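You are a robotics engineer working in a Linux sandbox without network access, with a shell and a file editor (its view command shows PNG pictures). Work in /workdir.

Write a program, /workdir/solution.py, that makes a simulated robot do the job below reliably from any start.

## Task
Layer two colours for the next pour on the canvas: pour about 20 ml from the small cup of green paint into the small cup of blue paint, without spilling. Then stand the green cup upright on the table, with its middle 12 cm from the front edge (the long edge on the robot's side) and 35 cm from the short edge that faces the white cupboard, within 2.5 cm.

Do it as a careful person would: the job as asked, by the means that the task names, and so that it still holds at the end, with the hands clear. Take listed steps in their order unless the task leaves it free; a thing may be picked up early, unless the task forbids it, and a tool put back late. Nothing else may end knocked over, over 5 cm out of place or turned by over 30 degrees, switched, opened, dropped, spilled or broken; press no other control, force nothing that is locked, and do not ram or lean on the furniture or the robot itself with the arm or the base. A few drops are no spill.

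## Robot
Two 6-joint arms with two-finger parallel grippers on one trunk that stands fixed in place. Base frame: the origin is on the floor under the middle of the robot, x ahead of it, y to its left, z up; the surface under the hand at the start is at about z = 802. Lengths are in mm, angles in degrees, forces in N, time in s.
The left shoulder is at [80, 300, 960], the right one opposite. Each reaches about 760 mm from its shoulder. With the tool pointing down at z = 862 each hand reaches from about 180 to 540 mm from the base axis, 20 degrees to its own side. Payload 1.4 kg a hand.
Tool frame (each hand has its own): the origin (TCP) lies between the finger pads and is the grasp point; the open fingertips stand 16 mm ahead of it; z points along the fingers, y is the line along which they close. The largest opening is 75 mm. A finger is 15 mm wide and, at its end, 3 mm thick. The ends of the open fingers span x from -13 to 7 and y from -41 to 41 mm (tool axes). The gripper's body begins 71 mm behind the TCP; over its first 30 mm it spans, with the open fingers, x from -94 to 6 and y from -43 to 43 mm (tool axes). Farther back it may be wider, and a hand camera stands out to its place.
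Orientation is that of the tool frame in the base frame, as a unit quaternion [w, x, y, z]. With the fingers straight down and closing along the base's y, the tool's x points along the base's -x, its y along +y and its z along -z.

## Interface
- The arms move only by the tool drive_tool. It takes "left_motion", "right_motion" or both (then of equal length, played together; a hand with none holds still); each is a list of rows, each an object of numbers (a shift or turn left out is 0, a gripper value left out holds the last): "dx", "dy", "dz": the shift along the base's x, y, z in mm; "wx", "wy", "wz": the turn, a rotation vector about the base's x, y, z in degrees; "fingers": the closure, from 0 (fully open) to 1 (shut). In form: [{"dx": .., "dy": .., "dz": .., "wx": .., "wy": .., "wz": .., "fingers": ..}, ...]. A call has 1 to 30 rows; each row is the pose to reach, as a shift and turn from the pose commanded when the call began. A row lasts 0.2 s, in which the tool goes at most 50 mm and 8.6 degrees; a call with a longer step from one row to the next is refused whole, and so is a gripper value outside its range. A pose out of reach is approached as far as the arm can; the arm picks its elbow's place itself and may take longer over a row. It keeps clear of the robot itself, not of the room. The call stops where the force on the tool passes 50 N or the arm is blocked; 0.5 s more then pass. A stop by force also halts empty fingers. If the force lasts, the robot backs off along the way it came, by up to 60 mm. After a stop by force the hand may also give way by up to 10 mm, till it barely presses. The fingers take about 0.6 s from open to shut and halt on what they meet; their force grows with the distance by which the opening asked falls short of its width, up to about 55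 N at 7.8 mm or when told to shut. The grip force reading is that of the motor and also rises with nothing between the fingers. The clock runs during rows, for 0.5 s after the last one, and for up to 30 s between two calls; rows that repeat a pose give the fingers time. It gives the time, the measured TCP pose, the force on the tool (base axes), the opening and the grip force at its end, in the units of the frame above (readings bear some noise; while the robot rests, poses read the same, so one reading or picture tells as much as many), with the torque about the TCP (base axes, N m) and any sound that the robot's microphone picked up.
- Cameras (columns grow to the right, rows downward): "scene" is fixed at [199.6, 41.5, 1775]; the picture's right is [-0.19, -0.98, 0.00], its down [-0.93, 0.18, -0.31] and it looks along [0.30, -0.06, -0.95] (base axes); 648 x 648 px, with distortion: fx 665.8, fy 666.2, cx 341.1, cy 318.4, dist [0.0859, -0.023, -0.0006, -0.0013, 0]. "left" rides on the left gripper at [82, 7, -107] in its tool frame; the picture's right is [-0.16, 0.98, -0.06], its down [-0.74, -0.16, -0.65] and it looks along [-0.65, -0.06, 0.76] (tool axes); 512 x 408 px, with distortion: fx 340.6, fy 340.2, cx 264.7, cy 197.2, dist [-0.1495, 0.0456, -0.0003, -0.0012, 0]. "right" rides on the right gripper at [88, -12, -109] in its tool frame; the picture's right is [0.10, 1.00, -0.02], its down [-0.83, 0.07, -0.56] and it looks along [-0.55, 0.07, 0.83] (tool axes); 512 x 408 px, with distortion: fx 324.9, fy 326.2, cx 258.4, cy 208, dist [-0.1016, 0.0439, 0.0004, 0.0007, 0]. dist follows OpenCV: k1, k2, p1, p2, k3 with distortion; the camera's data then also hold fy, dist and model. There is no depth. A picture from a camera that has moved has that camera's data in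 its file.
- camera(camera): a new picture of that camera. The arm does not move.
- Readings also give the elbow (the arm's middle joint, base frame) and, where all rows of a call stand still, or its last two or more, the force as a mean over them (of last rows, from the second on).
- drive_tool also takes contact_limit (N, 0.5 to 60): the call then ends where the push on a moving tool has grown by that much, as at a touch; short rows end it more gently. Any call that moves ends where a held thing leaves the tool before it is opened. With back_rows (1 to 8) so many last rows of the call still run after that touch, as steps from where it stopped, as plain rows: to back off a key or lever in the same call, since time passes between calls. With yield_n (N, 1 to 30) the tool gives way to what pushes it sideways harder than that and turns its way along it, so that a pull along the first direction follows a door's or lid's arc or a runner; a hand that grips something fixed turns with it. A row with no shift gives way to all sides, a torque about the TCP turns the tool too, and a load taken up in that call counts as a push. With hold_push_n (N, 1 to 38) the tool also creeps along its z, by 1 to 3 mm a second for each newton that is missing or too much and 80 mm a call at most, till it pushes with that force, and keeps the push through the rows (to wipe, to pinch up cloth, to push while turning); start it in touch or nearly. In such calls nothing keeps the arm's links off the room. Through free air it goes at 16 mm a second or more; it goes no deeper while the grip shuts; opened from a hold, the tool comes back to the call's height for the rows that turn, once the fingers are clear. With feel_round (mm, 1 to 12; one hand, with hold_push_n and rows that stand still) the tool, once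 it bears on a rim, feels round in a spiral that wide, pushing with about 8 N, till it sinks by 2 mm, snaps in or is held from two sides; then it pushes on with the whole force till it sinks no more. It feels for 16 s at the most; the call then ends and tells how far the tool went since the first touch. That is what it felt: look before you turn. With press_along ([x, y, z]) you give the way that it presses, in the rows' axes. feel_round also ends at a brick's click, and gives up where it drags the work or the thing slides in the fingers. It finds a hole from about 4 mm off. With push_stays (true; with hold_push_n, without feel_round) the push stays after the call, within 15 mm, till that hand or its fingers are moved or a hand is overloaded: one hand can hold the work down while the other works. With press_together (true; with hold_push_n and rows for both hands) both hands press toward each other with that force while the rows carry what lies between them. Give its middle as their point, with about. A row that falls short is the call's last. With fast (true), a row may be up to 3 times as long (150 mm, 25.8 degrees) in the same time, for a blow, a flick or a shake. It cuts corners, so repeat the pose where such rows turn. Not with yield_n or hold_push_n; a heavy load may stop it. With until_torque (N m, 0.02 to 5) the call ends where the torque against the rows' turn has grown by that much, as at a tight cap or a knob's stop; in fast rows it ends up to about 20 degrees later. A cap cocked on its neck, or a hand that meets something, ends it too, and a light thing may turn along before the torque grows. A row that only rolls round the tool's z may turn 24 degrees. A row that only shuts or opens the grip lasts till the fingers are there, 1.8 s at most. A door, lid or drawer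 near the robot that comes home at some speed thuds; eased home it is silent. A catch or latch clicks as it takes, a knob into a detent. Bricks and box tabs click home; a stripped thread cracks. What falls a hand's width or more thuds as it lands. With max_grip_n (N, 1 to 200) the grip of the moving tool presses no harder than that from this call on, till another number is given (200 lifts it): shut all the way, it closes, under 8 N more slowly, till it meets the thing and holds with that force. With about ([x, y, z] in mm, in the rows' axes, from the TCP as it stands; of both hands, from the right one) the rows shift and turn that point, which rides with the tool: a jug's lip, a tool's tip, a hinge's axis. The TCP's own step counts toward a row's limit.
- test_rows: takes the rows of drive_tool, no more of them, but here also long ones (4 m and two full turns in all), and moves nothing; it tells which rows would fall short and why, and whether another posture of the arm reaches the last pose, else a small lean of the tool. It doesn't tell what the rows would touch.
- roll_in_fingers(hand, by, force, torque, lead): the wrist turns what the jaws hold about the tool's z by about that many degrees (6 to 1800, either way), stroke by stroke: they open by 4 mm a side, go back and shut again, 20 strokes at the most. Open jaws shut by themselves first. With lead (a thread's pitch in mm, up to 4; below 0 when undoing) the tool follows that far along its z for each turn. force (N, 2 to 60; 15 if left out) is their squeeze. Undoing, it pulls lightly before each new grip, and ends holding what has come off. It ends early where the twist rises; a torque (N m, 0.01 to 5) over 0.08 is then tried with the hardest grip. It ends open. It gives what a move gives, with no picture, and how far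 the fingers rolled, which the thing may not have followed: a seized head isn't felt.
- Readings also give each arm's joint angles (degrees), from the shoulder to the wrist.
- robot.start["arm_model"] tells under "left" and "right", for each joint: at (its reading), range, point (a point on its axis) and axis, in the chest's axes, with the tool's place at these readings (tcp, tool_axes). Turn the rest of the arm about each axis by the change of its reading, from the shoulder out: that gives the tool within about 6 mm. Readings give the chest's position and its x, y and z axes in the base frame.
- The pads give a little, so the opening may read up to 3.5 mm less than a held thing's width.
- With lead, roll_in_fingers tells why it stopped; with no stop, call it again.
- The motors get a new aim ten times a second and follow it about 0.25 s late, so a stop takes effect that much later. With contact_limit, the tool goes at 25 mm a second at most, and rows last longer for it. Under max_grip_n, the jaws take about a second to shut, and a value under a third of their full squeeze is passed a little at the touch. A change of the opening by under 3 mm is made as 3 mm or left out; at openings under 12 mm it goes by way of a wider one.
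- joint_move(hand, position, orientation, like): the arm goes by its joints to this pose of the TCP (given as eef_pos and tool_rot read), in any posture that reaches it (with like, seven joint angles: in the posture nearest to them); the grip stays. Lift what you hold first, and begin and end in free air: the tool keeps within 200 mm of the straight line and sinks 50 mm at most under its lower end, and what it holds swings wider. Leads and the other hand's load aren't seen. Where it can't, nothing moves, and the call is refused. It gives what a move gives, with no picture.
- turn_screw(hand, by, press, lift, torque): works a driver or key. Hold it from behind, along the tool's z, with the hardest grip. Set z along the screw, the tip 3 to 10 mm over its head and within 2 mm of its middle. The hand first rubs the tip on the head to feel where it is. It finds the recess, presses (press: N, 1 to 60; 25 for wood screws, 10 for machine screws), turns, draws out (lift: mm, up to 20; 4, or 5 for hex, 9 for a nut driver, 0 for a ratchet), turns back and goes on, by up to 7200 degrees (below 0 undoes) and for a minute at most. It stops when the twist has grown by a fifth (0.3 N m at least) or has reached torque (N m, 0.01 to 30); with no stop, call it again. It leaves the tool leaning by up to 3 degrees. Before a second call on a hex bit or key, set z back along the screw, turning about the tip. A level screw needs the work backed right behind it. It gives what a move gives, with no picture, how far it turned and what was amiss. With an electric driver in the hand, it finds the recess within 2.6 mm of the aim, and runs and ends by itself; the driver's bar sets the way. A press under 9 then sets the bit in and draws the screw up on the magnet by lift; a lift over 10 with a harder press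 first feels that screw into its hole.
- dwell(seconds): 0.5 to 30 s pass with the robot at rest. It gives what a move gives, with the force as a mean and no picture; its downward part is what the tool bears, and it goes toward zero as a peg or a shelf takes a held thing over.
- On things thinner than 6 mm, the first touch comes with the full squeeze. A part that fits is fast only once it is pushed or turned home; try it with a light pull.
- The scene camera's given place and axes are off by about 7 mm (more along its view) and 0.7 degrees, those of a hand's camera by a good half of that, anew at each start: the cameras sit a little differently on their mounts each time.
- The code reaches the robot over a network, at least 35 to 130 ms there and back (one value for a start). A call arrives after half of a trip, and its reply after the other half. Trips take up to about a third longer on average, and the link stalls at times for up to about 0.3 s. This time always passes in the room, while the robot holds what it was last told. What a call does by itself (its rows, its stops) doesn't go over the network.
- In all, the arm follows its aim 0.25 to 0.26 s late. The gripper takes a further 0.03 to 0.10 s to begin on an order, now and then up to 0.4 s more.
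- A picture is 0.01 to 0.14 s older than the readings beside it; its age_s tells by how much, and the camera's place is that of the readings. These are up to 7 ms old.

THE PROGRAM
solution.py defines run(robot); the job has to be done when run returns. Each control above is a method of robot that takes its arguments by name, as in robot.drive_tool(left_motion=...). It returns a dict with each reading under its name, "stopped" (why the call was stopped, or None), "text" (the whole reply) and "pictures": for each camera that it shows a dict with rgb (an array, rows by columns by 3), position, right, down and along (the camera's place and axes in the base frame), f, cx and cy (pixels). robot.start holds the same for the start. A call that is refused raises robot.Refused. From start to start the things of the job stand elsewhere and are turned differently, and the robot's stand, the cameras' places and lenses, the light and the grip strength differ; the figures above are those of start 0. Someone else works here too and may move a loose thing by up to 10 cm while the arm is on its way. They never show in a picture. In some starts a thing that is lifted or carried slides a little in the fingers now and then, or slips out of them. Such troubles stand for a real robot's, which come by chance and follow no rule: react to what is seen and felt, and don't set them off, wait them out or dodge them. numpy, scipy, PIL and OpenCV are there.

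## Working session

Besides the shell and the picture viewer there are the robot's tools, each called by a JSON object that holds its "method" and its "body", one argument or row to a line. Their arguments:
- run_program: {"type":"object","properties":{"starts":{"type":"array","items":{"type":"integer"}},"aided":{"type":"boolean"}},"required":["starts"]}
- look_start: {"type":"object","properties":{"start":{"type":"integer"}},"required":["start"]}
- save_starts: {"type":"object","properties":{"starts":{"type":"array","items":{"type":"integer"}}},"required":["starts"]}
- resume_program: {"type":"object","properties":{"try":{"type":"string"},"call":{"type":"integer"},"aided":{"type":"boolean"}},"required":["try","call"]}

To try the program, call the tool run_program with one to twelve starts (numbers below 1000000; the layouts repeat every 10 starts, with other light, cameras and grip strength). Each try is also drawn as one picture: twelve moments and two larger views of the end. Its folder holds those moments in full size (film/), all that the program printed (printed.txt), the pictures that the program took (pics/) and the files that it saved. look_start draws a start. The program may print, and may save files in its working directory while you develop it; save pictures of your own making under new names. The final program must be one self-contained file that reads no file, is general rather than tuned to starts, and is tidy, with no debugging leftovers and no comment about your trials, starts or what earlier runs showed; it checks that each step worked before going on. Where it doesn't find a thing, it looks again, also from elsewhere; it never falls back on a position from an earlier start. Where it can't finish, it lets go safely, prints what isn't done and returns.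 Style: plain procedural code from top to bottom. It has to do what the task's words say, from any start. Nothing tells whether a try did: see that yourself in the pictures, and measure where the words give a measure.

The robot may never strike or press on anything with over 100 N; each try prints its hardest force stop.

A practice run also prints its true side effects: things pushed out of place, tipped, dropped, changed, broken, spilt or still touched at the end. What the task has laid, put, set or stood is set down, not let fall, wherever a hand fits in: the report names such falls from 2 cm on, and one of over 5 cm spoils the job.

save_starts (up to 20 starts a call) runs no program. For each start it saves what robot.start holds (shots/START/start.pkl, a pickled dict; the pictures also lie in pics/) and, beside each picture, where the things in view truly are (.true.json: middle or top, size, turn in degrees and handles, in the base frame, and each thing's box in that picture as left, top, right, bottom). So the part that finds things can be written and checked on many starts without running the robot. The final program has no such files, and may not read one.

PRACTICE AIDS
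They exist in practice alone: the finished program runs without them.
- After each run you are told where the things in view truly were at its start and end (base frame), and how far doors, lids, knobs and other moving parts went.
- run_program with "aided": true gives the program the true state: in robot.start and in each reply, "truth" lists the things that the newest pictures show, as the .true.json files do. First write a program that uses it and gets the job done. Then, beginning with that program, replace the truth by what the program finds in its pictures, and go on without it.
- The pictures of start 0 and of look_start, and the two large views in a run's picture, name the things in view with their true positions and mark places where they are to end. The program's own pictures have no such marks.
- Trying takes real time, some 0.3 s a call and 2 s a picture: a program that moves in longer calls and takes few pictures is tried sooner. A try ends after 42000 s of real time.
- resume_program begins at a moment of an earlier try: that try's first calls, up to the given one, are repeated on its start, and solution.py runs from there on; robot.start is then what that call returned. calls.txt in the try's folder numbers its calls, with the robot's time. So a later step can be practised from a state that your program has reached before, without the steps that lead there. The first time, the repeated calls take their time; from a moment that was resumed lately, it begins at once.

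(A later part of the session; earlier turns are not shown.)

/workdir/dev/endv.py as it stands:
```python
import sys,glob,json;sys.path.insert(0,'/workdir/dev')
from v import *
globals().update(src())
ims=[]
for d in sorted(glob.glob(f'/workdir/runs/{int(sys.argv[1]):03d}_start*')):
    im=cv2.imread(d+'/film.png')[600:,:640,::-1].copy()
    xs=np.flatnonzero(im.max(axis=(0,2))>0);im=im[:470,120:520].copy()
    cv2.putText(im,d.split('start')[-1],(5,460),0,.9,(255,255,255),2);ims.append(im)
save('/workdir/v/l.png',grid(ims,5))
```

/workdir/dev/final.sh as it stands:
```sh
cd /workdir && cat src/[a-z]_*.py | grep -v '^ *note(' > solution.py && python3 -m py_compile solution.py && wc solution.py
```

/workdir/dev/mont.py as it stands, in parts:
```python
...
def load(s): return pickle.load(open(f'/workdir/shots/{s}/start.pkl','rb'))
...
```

```bash
cd /workdir && sh dev/final.sh && diff solution.py dev/solution_run032.py && echo restored; grep -v '^2|' runs/033_start52341/out.txt | sed -n '/STEP pour/,$p' | grep -E 'SETBACK|plan|aim|down|hold|carry|lower|SOUND|tipped|POURED|levels' | cut -c1-200; python3 - <<'E'
import pickle,numpy as np
L,S,M,st=pickle.load(open('runs/033_start52341/log.pkl','rb'))
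for h,rows,o,n in M:
    if n['left_finger_gap']<20: print(n['t'],len(rows),n['left_finger_gap'],n['left_gripper_force'],n['left_eef_pos'])
E
for d in runs/012_start1 runs/018_start18; do echo $d; grep -B6 -A3 "left the tool" $d/printed.txt | cut -c1-200; done; grep -l "hangs too low" runs/*/printed.txt
```

```text
 1239  7404 59232 solution.py
restored
0|plan left 1 31 15 cost 10.10 room 16.18 [ 22.4  72.8  35.1   8.6 103.2  18.4]
1|  aim [ 2.4 -0.6 -0.7]
0|SETBACK the planned pinch is out of reach
0|plan left 1 29 12 cost 11.61 room 14.24 [ 22.8  68.6  44.2   2.1 104.   18. ]
1|  aim [ 1.   0.2 -0.7]
1|  aim [ 7.   2.5 -0.6]
1|  aim [ 2.6  0.8 -0.2]
1|  down [ 1.2  1.3 -0.3] [-0.1  0.1  0.1] 38.00 ('TRUE', [742.0, 23.0, 826.0], 0, [799.0, 852.0])
1|  hold 37 4.00 [ 5.9 -0.3 -1.7] [-2.5 -2.1  0. ] 0.99 at [743.3  38.6 790.4] 3.97 ('TRUE', [740.0, 24.0, 827.0], 3, [798.0, 856.0])
1|  hold 38 4.00 [ 0.6 -0.1  0.5] [ 0.1 -0.7  0. ] 0.91 at [736.9  38.6 811. ] 4.70 ('TRUE', [735.0, 27.0, 846.0], 3, [817.0, 875.0])
0|carry 22.00 to [636.9 -21.4 790.1]
1|  hold 39 4.00 [-0.  -0.8 -0.1] [-0.5  0.2  0. ] 0.94 at [636.2 -20.7 807.4] 0.60 ('TRUE', [642.0, -34.0, 842.0], 3, [813.0, 870.0])
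1|  lower 5 [-0.5 -0.7 -0. ] [-0.2, 1.0, 1.0]
0|plan right -1 45 18 cost 0.00 room 44.45 [18.9 57.9 57.3 16.6 77.4  0.7]
1|  aim [ 0.3 -1.1  0.3]
1|  aim [ 1.3 -1.1  0.1]
1|  aim [ 0.9 -0.   1.2]
1|  down [ 0.4 -0.1  0.1] [-0.2 -0.5  0. ] 54.90 ('TRUE', [641.0, -33.0, 826.0], 0, [799.0, 852.0])
1|  hold 47 5.30 [ 0.6 -3.3  2. ] [-0.1  0.1 -0. ] 0.91 at [640.1 -21.9 788. ] 0.81 ('TRUE', [642.0, -37.0, 826.0], 0, [799.0, 852.0])
1|  hold 48 5.30 [-0.8  0.1  0.7] [ 1.1  0.4 -0. ] 0.85 at [631.1 -26.1 806.2] 1.36 ('TRUE', [633.0, -40.0, 840.0], 0, [814.0, 867.0])
0|carry 50.00 to [570.4  78.1 790.1]
1|  hold 50 5.30 [ 1.1 -0.3 -0.7] [-1.6 -0.2  0. ] 0.91 at [571.6  78.1 841.7] 1.58 ('TRUE', [572.0, 59.0, 877.0], 2, [849.0, 905.0])
0|levels [20.6 21.8 22.4 22.1 21.5 21.9 22.1 22.1 22.  21.1 21.4 20.8 22.  22.  21.4 22.2] 52.18
1|  hold 51 5.30 [-0.4 -0.1  0.1] [-0.3  0.   0. ] 0.87 at [547.1 102.8 875. ] 35.46 ('TRUE', [538.0, 94.0, 902.0], 35, [857.0, 946.0])
0|tipped 56 asked 56.70 got 56.43 keep 32.18 ('TRUE', [529.0, 101.0, 895.0], 56, [848.0, 943.0])
1|  hold 59 5.00 [ 3.1  0.2 -0.6] [-0.1 -2.7 -0. ] 0.88 at [565.7  78.6 855.5] 2.35 ('TRUE', [565.0, 61.0, 891.0], 3, [863.0, 919.0])
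1|  hold 60 5.00 [-0.3 -0.5  0.3] [-0.6 -0.   0. ] 0.92 at [572.8  75.9 839.5] 0.94 ('TRUE', [569.0, 60.0, 874.0], 1, [847.0, 902.0])
1|  hold 61 5.00 [ 0.2  0.2 -0.2] [ 0.3 -0.  -0. ] 0.92 at [573.4  76.6 848. ] 0.75 ('TRUE', [569.0, 59.0, 882.0], 1, [855.0, 909.0])
0|levels [14.9 14.6 14.9] 33.32
0|POURED 18.86
0|carry 50.00 to [ 425.7 -138.5  790.1]
1|  hold 62 5.00 [-1.  -0.2  0.4] [0.2 0.8 0. ] 0.86 at [ 424.8 -139.9  842.1] 0.72 ('TRUE', [428.0, -155.0, 874.0], 2, [846.0, 902.0])
1|  lower 5 [3.1 0.3 3.6] [-0.8, -0.8, 5.8]
102.2 3 4.0 27.4 [740.5, 51.6, 880.1]
104.4 7 4.0 28.3 [726.5, 54.2, 882.3]
106.0 5 4.0 27.9 [729.2, 52.8, 893.5]
107.7 5 4.0 28.2 [732.1, 52.1, 900.4]
111.1 6 4.0 27.3 [730.5, 52.3, 902.2]
115.7 20 4.0 27.8 [650.0, -11.2, 894.8]
117.3 5 4.0 27.6 [651.2, -11.0, 896.4]
118.9 4 4.0 27.6 [647.8, -10.6, 892.3]
121.3 9 4.0 27.0 [648.1, -10.2, 879.0]
122.7 4 4.0 28.3 [648.0, -10.2, 879.5]
runs/012_start1
Setback: the fingers missed the cup's wall.
Setback: stopped in row 10 (left hand): the held thing left the tool; the commanded pose is now the measured one.
Poured about 22 ml.
The green cup stands 4 mm from its place.
runs/018_start18
Setback: stopped in row 11 (right hand): the held thing left the tool; the commanded pose is now the measured one.
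Poured about 21 ml.
The green cup stands 1 mm from its place.
runs/023_start32/printed.txt
runs/024_start38/printed.txt
runs/025_start108/printed.txt
runs/026_start218/printed.txt
runs/027_start218/printed.txt
```

{"method": "run_program", "body": {
  "starts": [710450,721561,732672,743783,754894,765905,776016,787127,798238,809349]
}}

```text
start 710450: the program ran to its end; ended at 220 s after 132 calls; force stops 0; side effects: none; picture: runs/034_start710450/film.png
truly, at the start (base frame, mm): green paint cup middle [702.0, -57.0, 828.0], turned -149.0 degrees; blue paint cup middle [481.0, 63.0, 828.0], turned -93.0 degrees; painting table middle [803.0, 292.0, 402.0], turned -96.0 degrees; sponge middle [528.0, -430.0, 818.0]; scale tare button middle [592.0, -370.0, 821.0], slid to -0.0 (shut 0.0, open 2.0); scale middle [622.0, -273.0, 811.0], turned -49.0 degrees; spray bottle trigger middle [687.0, -465.0, 969.0], turned to -0.0 degrees (shut 0.0, open 20.0); water spray bottle middle [697.0, -492.0, 907.0], turned -69.0 degrees; orange pot lid middle [754.0, -381.0, 844.0], turned to -0.0 degrees (shut 0.0, open 130.0); orange-lidded pot middle [755.0, -380.0, 822.0], turned -47.0 degrees; clear mixing cup middle [831.0, -316.0, 828.0], turned -99.0 degrees; clear mixing cup middle [828.0, -219.0, 828.0], turned -98.0 degrees
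truly, at the end (base frame, mm): green paint cup middle [373.0, -163.0, 828.0], turned -139.0 degrees; blue paint cup middle [481.0, 63.0, 828.0], turned -93.0 degrees; painting table middle [803.0, 292.0, 402.0], turned -96.0 degrees; sponge middle [528.0, -430.0, 818.0]; scale tare button middle [592.0, -370.0, 821.0], slid to -0.0 (shut 0.0, open 2.0); scale middle [622.0, -273.0, 811.0], turned -49.0 degrees; spray bottle trigger middle [687.0, -465.0, 969.0], turned to -0.0 degrees (shut 0.0, open 20.0); water spray bottle middle [697.0, -492.0, 907.0], turned -69.0 degrees; orange pot lid middle [754.0, -381.0, 844.0], turned to -0.0 degrees (shut 0.0, open 130.0); orange-lidded pot middle [755.0, -380.0, 822.0], turned -47.0 degrees
truly, parts that move: scale tare button slides from 0 (shut) to 2 (open) mm: -0 at the start, -0 to -0 on the way, -0 at the end; spray bottle trigger turns from 0 (shut) to 20 (open) degrees: -0 at the start, -0 to -0 on the way, -0 at the end; orange pot lid turns from 0 (shut) to 130 (open) degrees: -0 at the start, -0 to -0 on the way, -0 at the end
Poured about 19 ml.
The green cup stands 2 mm from its place.

start 721561: the program ran to its end; ended at 253 s after 148 calls; force stops 0; side effects: none; picture: runs/034_start721561/film.png
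truly, at the start (base frame, mm): green paint cup middle [742.0, 23.0, 826.0], turned -107.0 degrees; blue paint cup middle [498.0, 130.0, 826.0], turned 157.0 degrees; painting table middle [825.0, 336.0, 399.0], turned -92.0 degrees; sponge middle [596.0, -427.0, 816.0]; scale tare button middle [641.0, -340.0, 818.0], slid to -0.0 (shut 0.0, open 2.0); scale middle [673.0, -243.0, 808.0], turned -51.0 degrees; spray bottle trigger middle [770.0, -390.0, 966.0], turned to -0.0 degrees (shut 0.0, open 20.0); water spray bottle middle [785.0, -415.0, 904.0], turned -59.0 degrees; orange pot lid middle [829.0, -354.0, 841.0], turned to -0.0 degrees (shut 0.0, open 130.0); orange-lidded pot middle [830.0, -353.0, 819.0], turned -74.0 degrees
truly, at the end (base frame, mm): green paint cup middle [433.0, -156.0, 826.0], turned -117.0 degrees; blue paint cup middle [498.0, 130.0, 826.0], turned 157.0 degrees; painting table middle [825.0, 336.0, 399.0], turned -92.0 degrees; sponge middle [596.0, -427.0, 816.0]; scale tare button middle [641.0, -340.0, 818.0], slid to -0.0 (shut 0.0, open 2.0); scale middle [673.0, -243.0, 808.0], turned -51.0 degrees; spray bottle trigger middle [770.0, -390.0, 966.0], turned to -0.0 degrees (shut 0.0, open 20.0)
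truly, parts that move: scale tare button slides from 0 (shut) to 2 (open) mm: -0 at the start, -0 to -0 on the way, -0 at the end; spray bottle trigger turns from 0 (shut) to 20 (open) degrees: -0 at the start, -0 to -0 on the way, -0 at the end; orange pot lid turns from 0 (shut) to 130 (open) degrees: -0 at the start, -0 to -0 on the way, -0 at the end
Setback: the green cup hangs too low in the fingers.
Poured about 22 ml.
The green cup stands 4 mm from its place.

start 732672: the program ran to its end; ended at 173 s after 105 calls; force stops 0; side effects: none; picture: runs/034_start732672/film.png
truly, at the start (base frame, mm): green paint cup middle [702.0, -64.0, 823.0], turned -54.0 degrees; blue paint cup middle [532.0, 59.0, 823.0], turned 57.0 degrees; painting table middle [836.0, 251.0, 397.0], turned -95.0 degrees; scale tare button middle [586.0, -226.0, 816.0], slid to -0.0 (shut 0.0, open 2.0); sponge middle [548.0, -494.0, 813.0]; scale middle [680.0, -265.0, 806.0], turned -145.0 degrees
truly, at the end (base frame, mm): green paint cup middle [418.0, -219.0, 823.0], turned -60.0 degrees; blue paint cup middle [532.0, 59.0, 823.0], turned 57.0 degrees; painting table middle [836.0, 251.0, 397.0], turned -95.0 degrees; scale tare button middle [586.0, -226.0, 816.0], slid to -0.0 (shut 0.0, open 2.0); sponge middle [548.0, -494.0, 813.0]; scale middle [680.0, -265.0, 806.0], turned -145.0 degrees
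truly, parts that move: scale tare button slides from 0 (shut) to 2 (open) mm: -0 at the start, -0 to -0 on the way, -0 at the end; spray bottle trigger turns from 0 (shut) to 20 (open) degrees: -0 at the start, -0 to -0 on the way, -0 at the end; orange pot lid turns from 0 (shut) to 130 (open) degrees: -0 at the start, -0 to -0 on the way, -0 at the end
Poured about 21 ml.
The green cup stands 5 mm from its place.

start 743783: the program ran to its end; ended at 208 s after 119 calls; force stops 0; side effects: none; picture: runs/034_start743783/film.png
truly, at the start (base frame, mm): green paint cup middle [644.0, -19.0, 824.0], turned 36.0 degrees; blue paint cup middle [531.0, 59.0, 824.0], turned 137.0 degrees; painting table middle [840.0, 321.0, 398.0], turned -92.0 degrees; scale tare button middle [586.0, -242.0, 817.0], slid to -0.0 (shut 0.0, open 2.0); scale middle [684.0, -214.0, 807.0], turned -107.0 degrees; sponge middle [688.0, -420.0, 814.0]; wet canvas middle [823.0, 354.0, 815.0], turned -59.0 degrees; orange pot lid middle [841.0, -341.0, 840.0], turned to -0.0 degrees (shut 0.0, open 130.0)
truly, at the end (base frame, mm): green paint cup middle [434.0, -168.0, 824.0], turned 24.0 degrees; blue paint cup middle [531.0, 59.0, 824.0], turned 137.0 degrees; painting table middle [840.0, 321.0, 398.0], turned -92.0 degrees; scale tare button middle [586.0, -242.0, 817.0], slid to -0.0 (shut 0.0, open 2.0); sponge middle [688.0, -420.0, 814.0]; scale middle [684.0, -214.0, 807.0], turned -107.0 degrees
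truly, parts that move: scale tare button slides from 0 (shut) to 2 (open) mm: -0 at the start, -0 to -0 on the way, -0 at the end; orange pot lid turns from 0 (shut) to 130 (open) degrees: -0 at the start, -0 to -0 on the way, -0 at the end; spray bottle trigger turns from 0 (shut) to 20 (open) degrees: -0 at the start, -0 to -0 on the way, -0 at the end
Poured about 22 ml.
The green cup stands 5 mm from its place.

start 754894: the program ran to its end; ended at 176 s after 102 calls; force stops 0; side effects: none; picture: runs/034_start754894/film.png
truly, at the start (base frame, mm): green paint cup middle [696.0, 99.0, 826.0], turned -23.0 degrees; blue paint cup middle [568.0, 147.0, 826.0], turned -140.0 degrees; painting table middle [809.0, 433.0, 400.0], turned -86.0 degrees; scale tare button middle [648.0, -245.0, 819.0], slid to -0.0 (shut 0.0, open 2.0); sponge middle [657.0, -341.0, 816.0]; scale middle [703.0, -158.0, 809.0], turned -65.0 degrees
truly, at the end (base frame, mm): green paint cup middle [467.0, -90.0, 826.0], turned -99.0 degrees; blue paint cup middle [568.0, 147.0, 826.0], turned -140.0 degrees; painting table middle [809.0, 433.0, 400.0], turned -86.0 degrees; sponge middle [657.0, -341.0, 816.0]; scale tare button middle [648.0, -245.0, 819.0], slid to -0.0 (shut 0.0, open 2.0)
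truly, parts that move: scale tare button slides from 0 (shut) to 2 (open) mm: -0 at the start, -0 to -0 on the way, -0 at the end; orange pot lid turns from 0 (shut) to 130 (open) degrees: -0 at the start, -0 to -0 on the way, -0 at the end; spray bottle trigger turns from 0 (shut) to 20 (open) degrees: -0 at the start, -0 to -0 on the way, -0 at the end
Poured about 24 ml.
The green cup stands 5 mm from its place.

start 765905: the program ran to its end; ended at 170 s after 99 calls; force stops 0; side effects: none; picture: runs/034_start765905/film.png
truly, at the start (base frame, mm): green paint cup middle [694.0, -96.0, 831.0], turned 71.0 degrees; blue paint cup middle [488.0, 51.0, 831.0], turned 4.0 degrees; painting table middle [840.0, 248.0, 405.0], turned -94.0 degrees; scale tare button middle [615.0, -395.0, 824.0], slid to -0.0 (shut 0.0, open 2.0); scale middle [684.0, -320.0, 814.0], turned -75.0 degrees; sponge middle [661.0, -500.0, 821.0]; water spray bottle middle [770.0, -504.0, 910.0], turned -61.0 degrees
truly, at the end (base frame, mm): green paint cup middle [427.0, -223.0, 831.0], turned 64.0 degrees; blue paint cup middle [488.0, 51.0, 831.0], turned 4.0 degrees; painting table middle [840.0, 248.0, 405.0], turned -94.0 degrees; scale tare button middle [615.0, -395.0, 824.0], slid to -0.0 (shut 0.0, open 2.0); scale middle [684.0, -320.0, 814.0], turned -75.0 degrees; sponge middle [661.0, -500.0, 821.0]
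truly, parts that move: scale tare button slides from 0 (shut) to 2 (open) mm: -0 at the start, -0 to -0 on the way, -0 at the end; orange pot lid turns from 0 (shut) to 130 (open) degrees: -0 at the start, -0 to -0 on the way, -0 at the end; spray bottle trigger turns from 0 (shut) to 20 (open) degrees: -0 at the start, -0 to -0 on the way, -0 at the end
Poured about 20 ml.
The green cup stands 1 mm from its place.

start 776016: the program ran to its end; ended at 169 s after 101 calls; force stops 0; side effects: none; picture: runs/034_start776016/film.png
truly, at the start (base frame, mm): green paint cup middle [647.0, 39.0, 832.0], turned -37.0 degrees; blue paint cup middle [521.0, 118.0, 832.0], turned -88.0 degrees; painting table middle [764.0, 402.0, 405.0], turned -84.0 degrees; scale tare button middle [601.0, -200.0, 824.0], slid to -0.0 (shut 0.0, open 2.0); sponge middle [685.0, -321.0, 822.0]; scale middle [688.0, -146.0, 814.0], turned -91.0 degrees; water spray bottle middle [794.0, -355.0, 910.0], turned -110.0 degrees; wet canvas middle [787.0, 463.0, 823.0], turned -48.0 degrees
truly, at the end (base frame, mm): green paint cup middle [434.0, -139.0, 832.0], turned -46.0 degrees; blue paint cup middle [521.0, 118.0, 832.0], turned -88.0 degrees; painting table middle [764.0, 402.0, 405.0], turned -84.0 degrees; scale tare button middle [601.0, -200.0, 824.0], slid to -0.0 (shut 0.0, open 2.0); sponge middle [685.0, -321.0, 822.0]; scale middle [688.0, -146.0, 814.0], turned -91.0 degrees
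truly, parts that move: scale tare button slides from 0 (shut) to 2 (open) mm: -0 at the start, -0 to -0 on the way, -0 at the end; orange pot lid turns from 0 (shut) to 130 (open) degrees: -0 at the start, -0 to -0 on the way, -0 at the end; spray bottle trigger turns from 0 (shut) to 20 (open) degrees: -0 at the start, -0 to -0 on the way, -0 at the end
Poured about 23 ml.
The green cup stands 2 mm from its place.

start 787127: the program ran to its end; ended at 172 s after 100 calls; force stops 0; side effects: none; picture: runs/034_start787127/film.png
truly, at the start (base frame, mm): green paint cup middle [713.0, -13.0, 822.0], turned 104.0 degrees; blue paint cup middle [523.0, 127.0, 822.0], turned -17.0 degrees; painting table middle [792.0, 314.0, 396.0], turned -93.0 degrees; scale tare button middle [560.0, -152.0, 815.0], slid to -0.0 (shut 0.0, open 2.0); sponge middle [591.0, -419.0, 812.0]; scale middle [655.0, -189.0, 805.0], turned -144.0 degrees
truly, at the end (base frame, mm): green paint cup middle [382.0, -170.0, 822.0], turned 122.0 degrees; blue paint cup middle [523.0, 127.0, 822.0], turned -17.0 degrees; painting table middle [792.0, 314.0, 396.0], turned -93.0 degrees; sponge middle [591.0, -419.0, 812.0]; scale tare button middle [560.0, -152.0, 815.0], slid to -0.0 (shut 0.0, open 2.0); scale middle [655.0, -189.0, 805.0], turned -144.0 degrees
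truly, parts that move: scale tare button slides from 0 (shut) to 2 (open) mm: -0 at the start, -0 to -0 on the way, -0 at the end; spray bottle trigger turns from 0 (shut) to 20 (open) degrees: -0 at the start, -0 to -0 on the way, -0 at the end; orange pot lid turns from 0 (shut) to 130 (open) degrees: -0 at the start, -0 to -0 on the way, -0 at the end
Poured about 21 ml.
The green cup stands 4 mm from its place.

start 798238: the program ran to its end; ended at 181 s after 107 calls; force stops 0; side effects: none; picture: runs/034_start798238/film.png
truly, at the start (base frame, mm): green paint cup middle [714.0, -39.0, 823.0], turned -97.0 degrees; blue paint cup middle [441.0, 71.0, 823.0], turned 46.0 degrees; painting table middle [784.0, 287.0, 397.0], turned -93.0 degrees; scale tare button middle [566.0, -303.0, 816.0], slid to -0.0 (shut 0.0, open 2.0); sponge middle [529.0, -463.0, 813.0]; scale middle [620.0, -216.0, 806.0], turned -64.0 degrees; water spray bottle middle [769.0, -468.0, 902.0], turned -142.0 degrees; wet canvas middle [823.0, 261.0, 814.0], turned -97.0 degrees; spray bottle trigger middle [792.0, -451.0, 964.0], turned to -0.0 degrees (shut 0.0, open 20.0); clear mixing cup middle [837.0, -307.0, 823.0], turned -88.0 degrees
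truly, at the end (base frame, mm): green paint cup middle [373.0, -197.0, 823.0], turned -63.0 degrees; blue paint cup middle [441.0, 71.0, 823.0], turned 46.0 degrees; painting table middle [784.0, 287.0, 397.0], turned -93.0 degrees; scale tare button middle [566.0, -303.0, 816.0], slid to -0.0 (shut 0.0, open 2.0); sponge middle [529.0, -463.0, 813.0]; scale middle [620.0, -216.0, 806.0], turned -64.0 degrees
truly, parts that move: scale tare button slides from 0 (shut) to 2 (open) mm: -0 at the start, -0 to -0 on the way, -0 at the end; spray bottle trigger turns from 0 (shut) to 20 (open) degrees: -0 at the start, -0 to -0 on the way, -0 at the end; orange pot lid turns from 0 (shut) to 130 (open) degrees: -0 at the start, -0 to -0 on the way, -0 at the end
Poured about 22 ml.
The green cup stands 8 mm from its place.

start 809349: the program ran to its end; ended at 220 s after 132 calls; force stops 0; side effects: none; picture: runs/034_start809349/film.png
truly, at the start (base frame, mm): green paint cup middle [745.0, -25.0, 835.0], turned -104.0 degrees; blue paint cup middle [480.0, 125.0, 835.0], turned 128.0 degrees; painting table middle [864.0, 282.0, 409.0], turned -97.0 degrees; scale tare button middle [563.0, -186.0, 828.0], slid to -0.0 (shut 0.0, open 2.0); sponge middle [579.0, -433.0, 825.0]; scale middle [664.0, -204.0, 818.0], turned -132.0 degrees; spray bottle trigger middle [710.0, -450.0, 976.0], turned to -0.0 degrees (shut 0.0, open 20.0); water spray bottle middle [721.0, -476.0, 914.0], turned -67.0 degrees; orange pot lid middle [825.0, -402.0, 851.0], turned to -0.0 degrees (shut 0.0, open 130.0); orange-lidded pot middle [826.0, -403.0, 829.0], turned -126.0 degrees
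truly, at the end (base frame, mm): green paint cup middle [428.0, -176.0, 835.0], turned -87.0 degrees; blue paint cup middle [480.0, 125.0, 835.0], turned 128.0 degrees; painting table middle [864.0, 282.0, 409.0], turned -97.0 degrees; scale tare button middle [563.0, -186.0, 828.0], slid to -0.0 (shut 0.0, open 2.0); sponge middle [579.0, -433.0, 825.0]; scale middle [664.0, -204.0, 818.0], turned -132.0 degrees; spray bottle trigger middle [710.0, -450.0, 976.0], turned to -0.0 degrees (shut 0.0, open 20.0); water spray bottle middle [721.0, -476.0, 914.0], turned -67.0 degrees
truly, parts that move: scale tare button slides from 0 (shut) to 2 (open) mm: -0 at the start, -0 to -0 on the way, -0 at the end; spray bottle trigger turns from 0 (shut) to 20 (open) degrees: -0 at the start, -0 to -0 on the way, -0 at the end; orange pot lid turns from 0 (shut) to 130 (open) degrees: -0 at the start, -0 to -0 on the way, -0 at the end
Poured about 20 ml.
The green cup stands 1 mm from its place.
```

```bash
cd /workdir && python3 dev/endv.py 34 && diff solution.py runs/034_start710450/solution.py && echo same; python3 - <<'E'
import numpy as np
g=[(370,-163),(429,-151),(414,-214),(439,-162),(466,-93),(423,-222),(436,-133),(386,-165),(380,-194),(426,-168)]
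e=[(373,-163),(433,-156),(418,-219),(434,-168),(467,-90),(427,-223),(434,-139),(382,-170),(373,-197),(428,-176)]
print(np.round(np.linalg.norm(np.subtract(g,e),axis=1),1))
E
grep -nE "open\(|pickle|truth|note\(" solution.py
```

```text
same
[3.  6.4 6.4 7.8 3.2 4.1 6.3 6.4 7.6 8.2]
```

View /workdir/v/l.png

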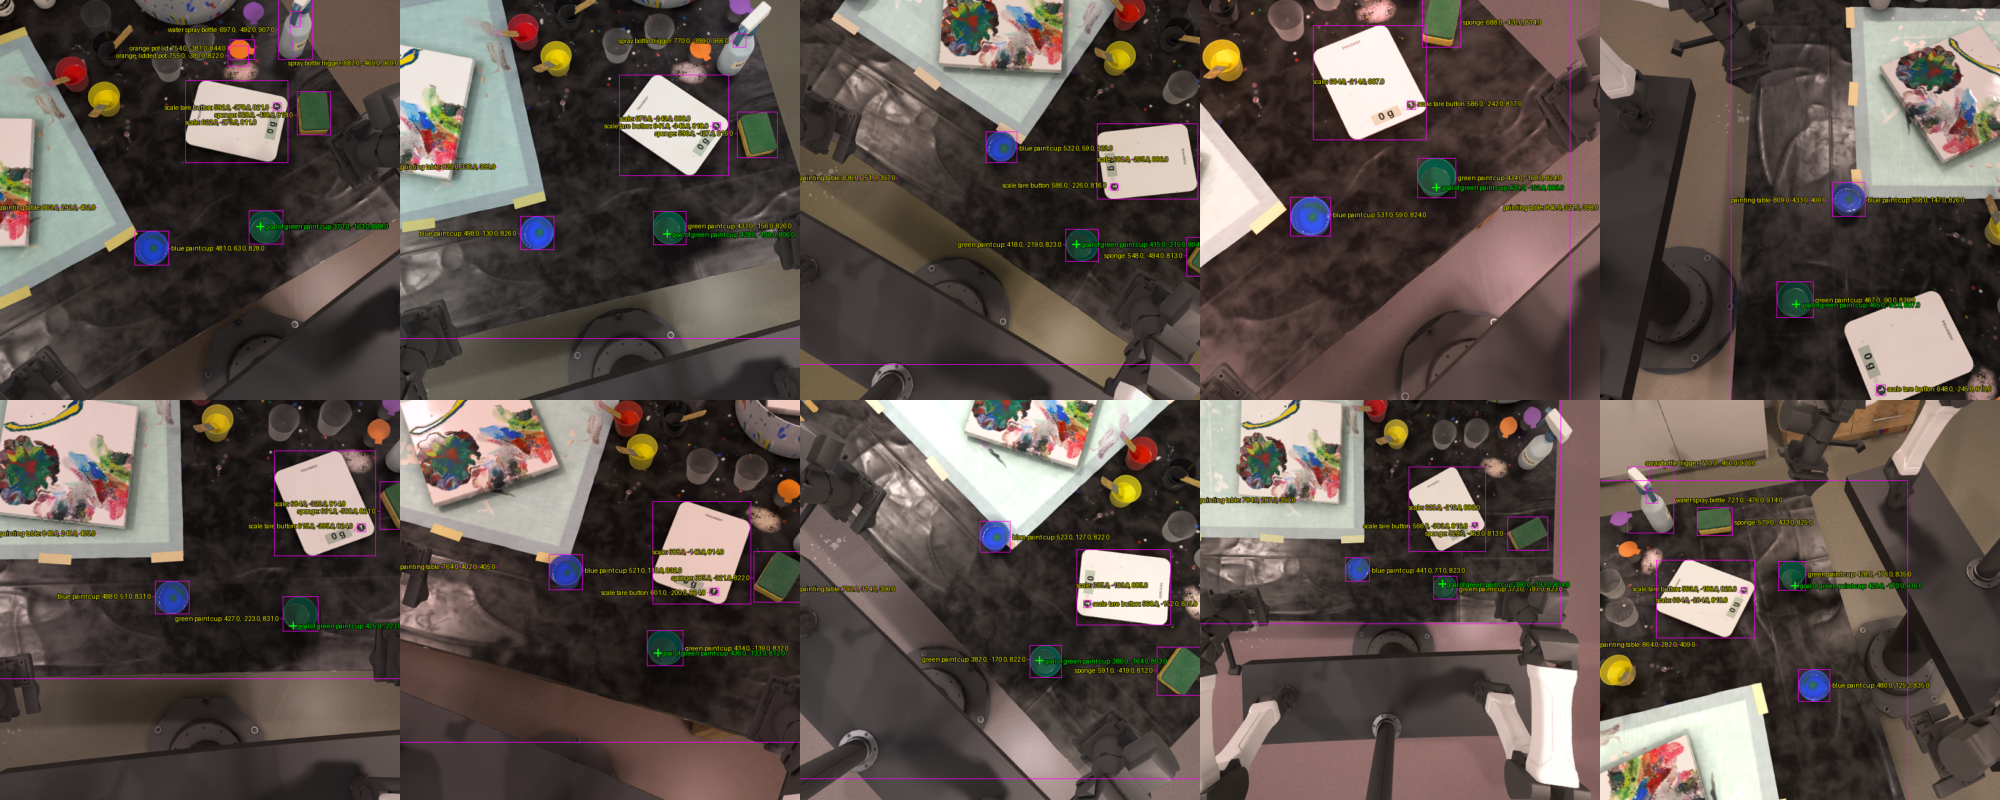

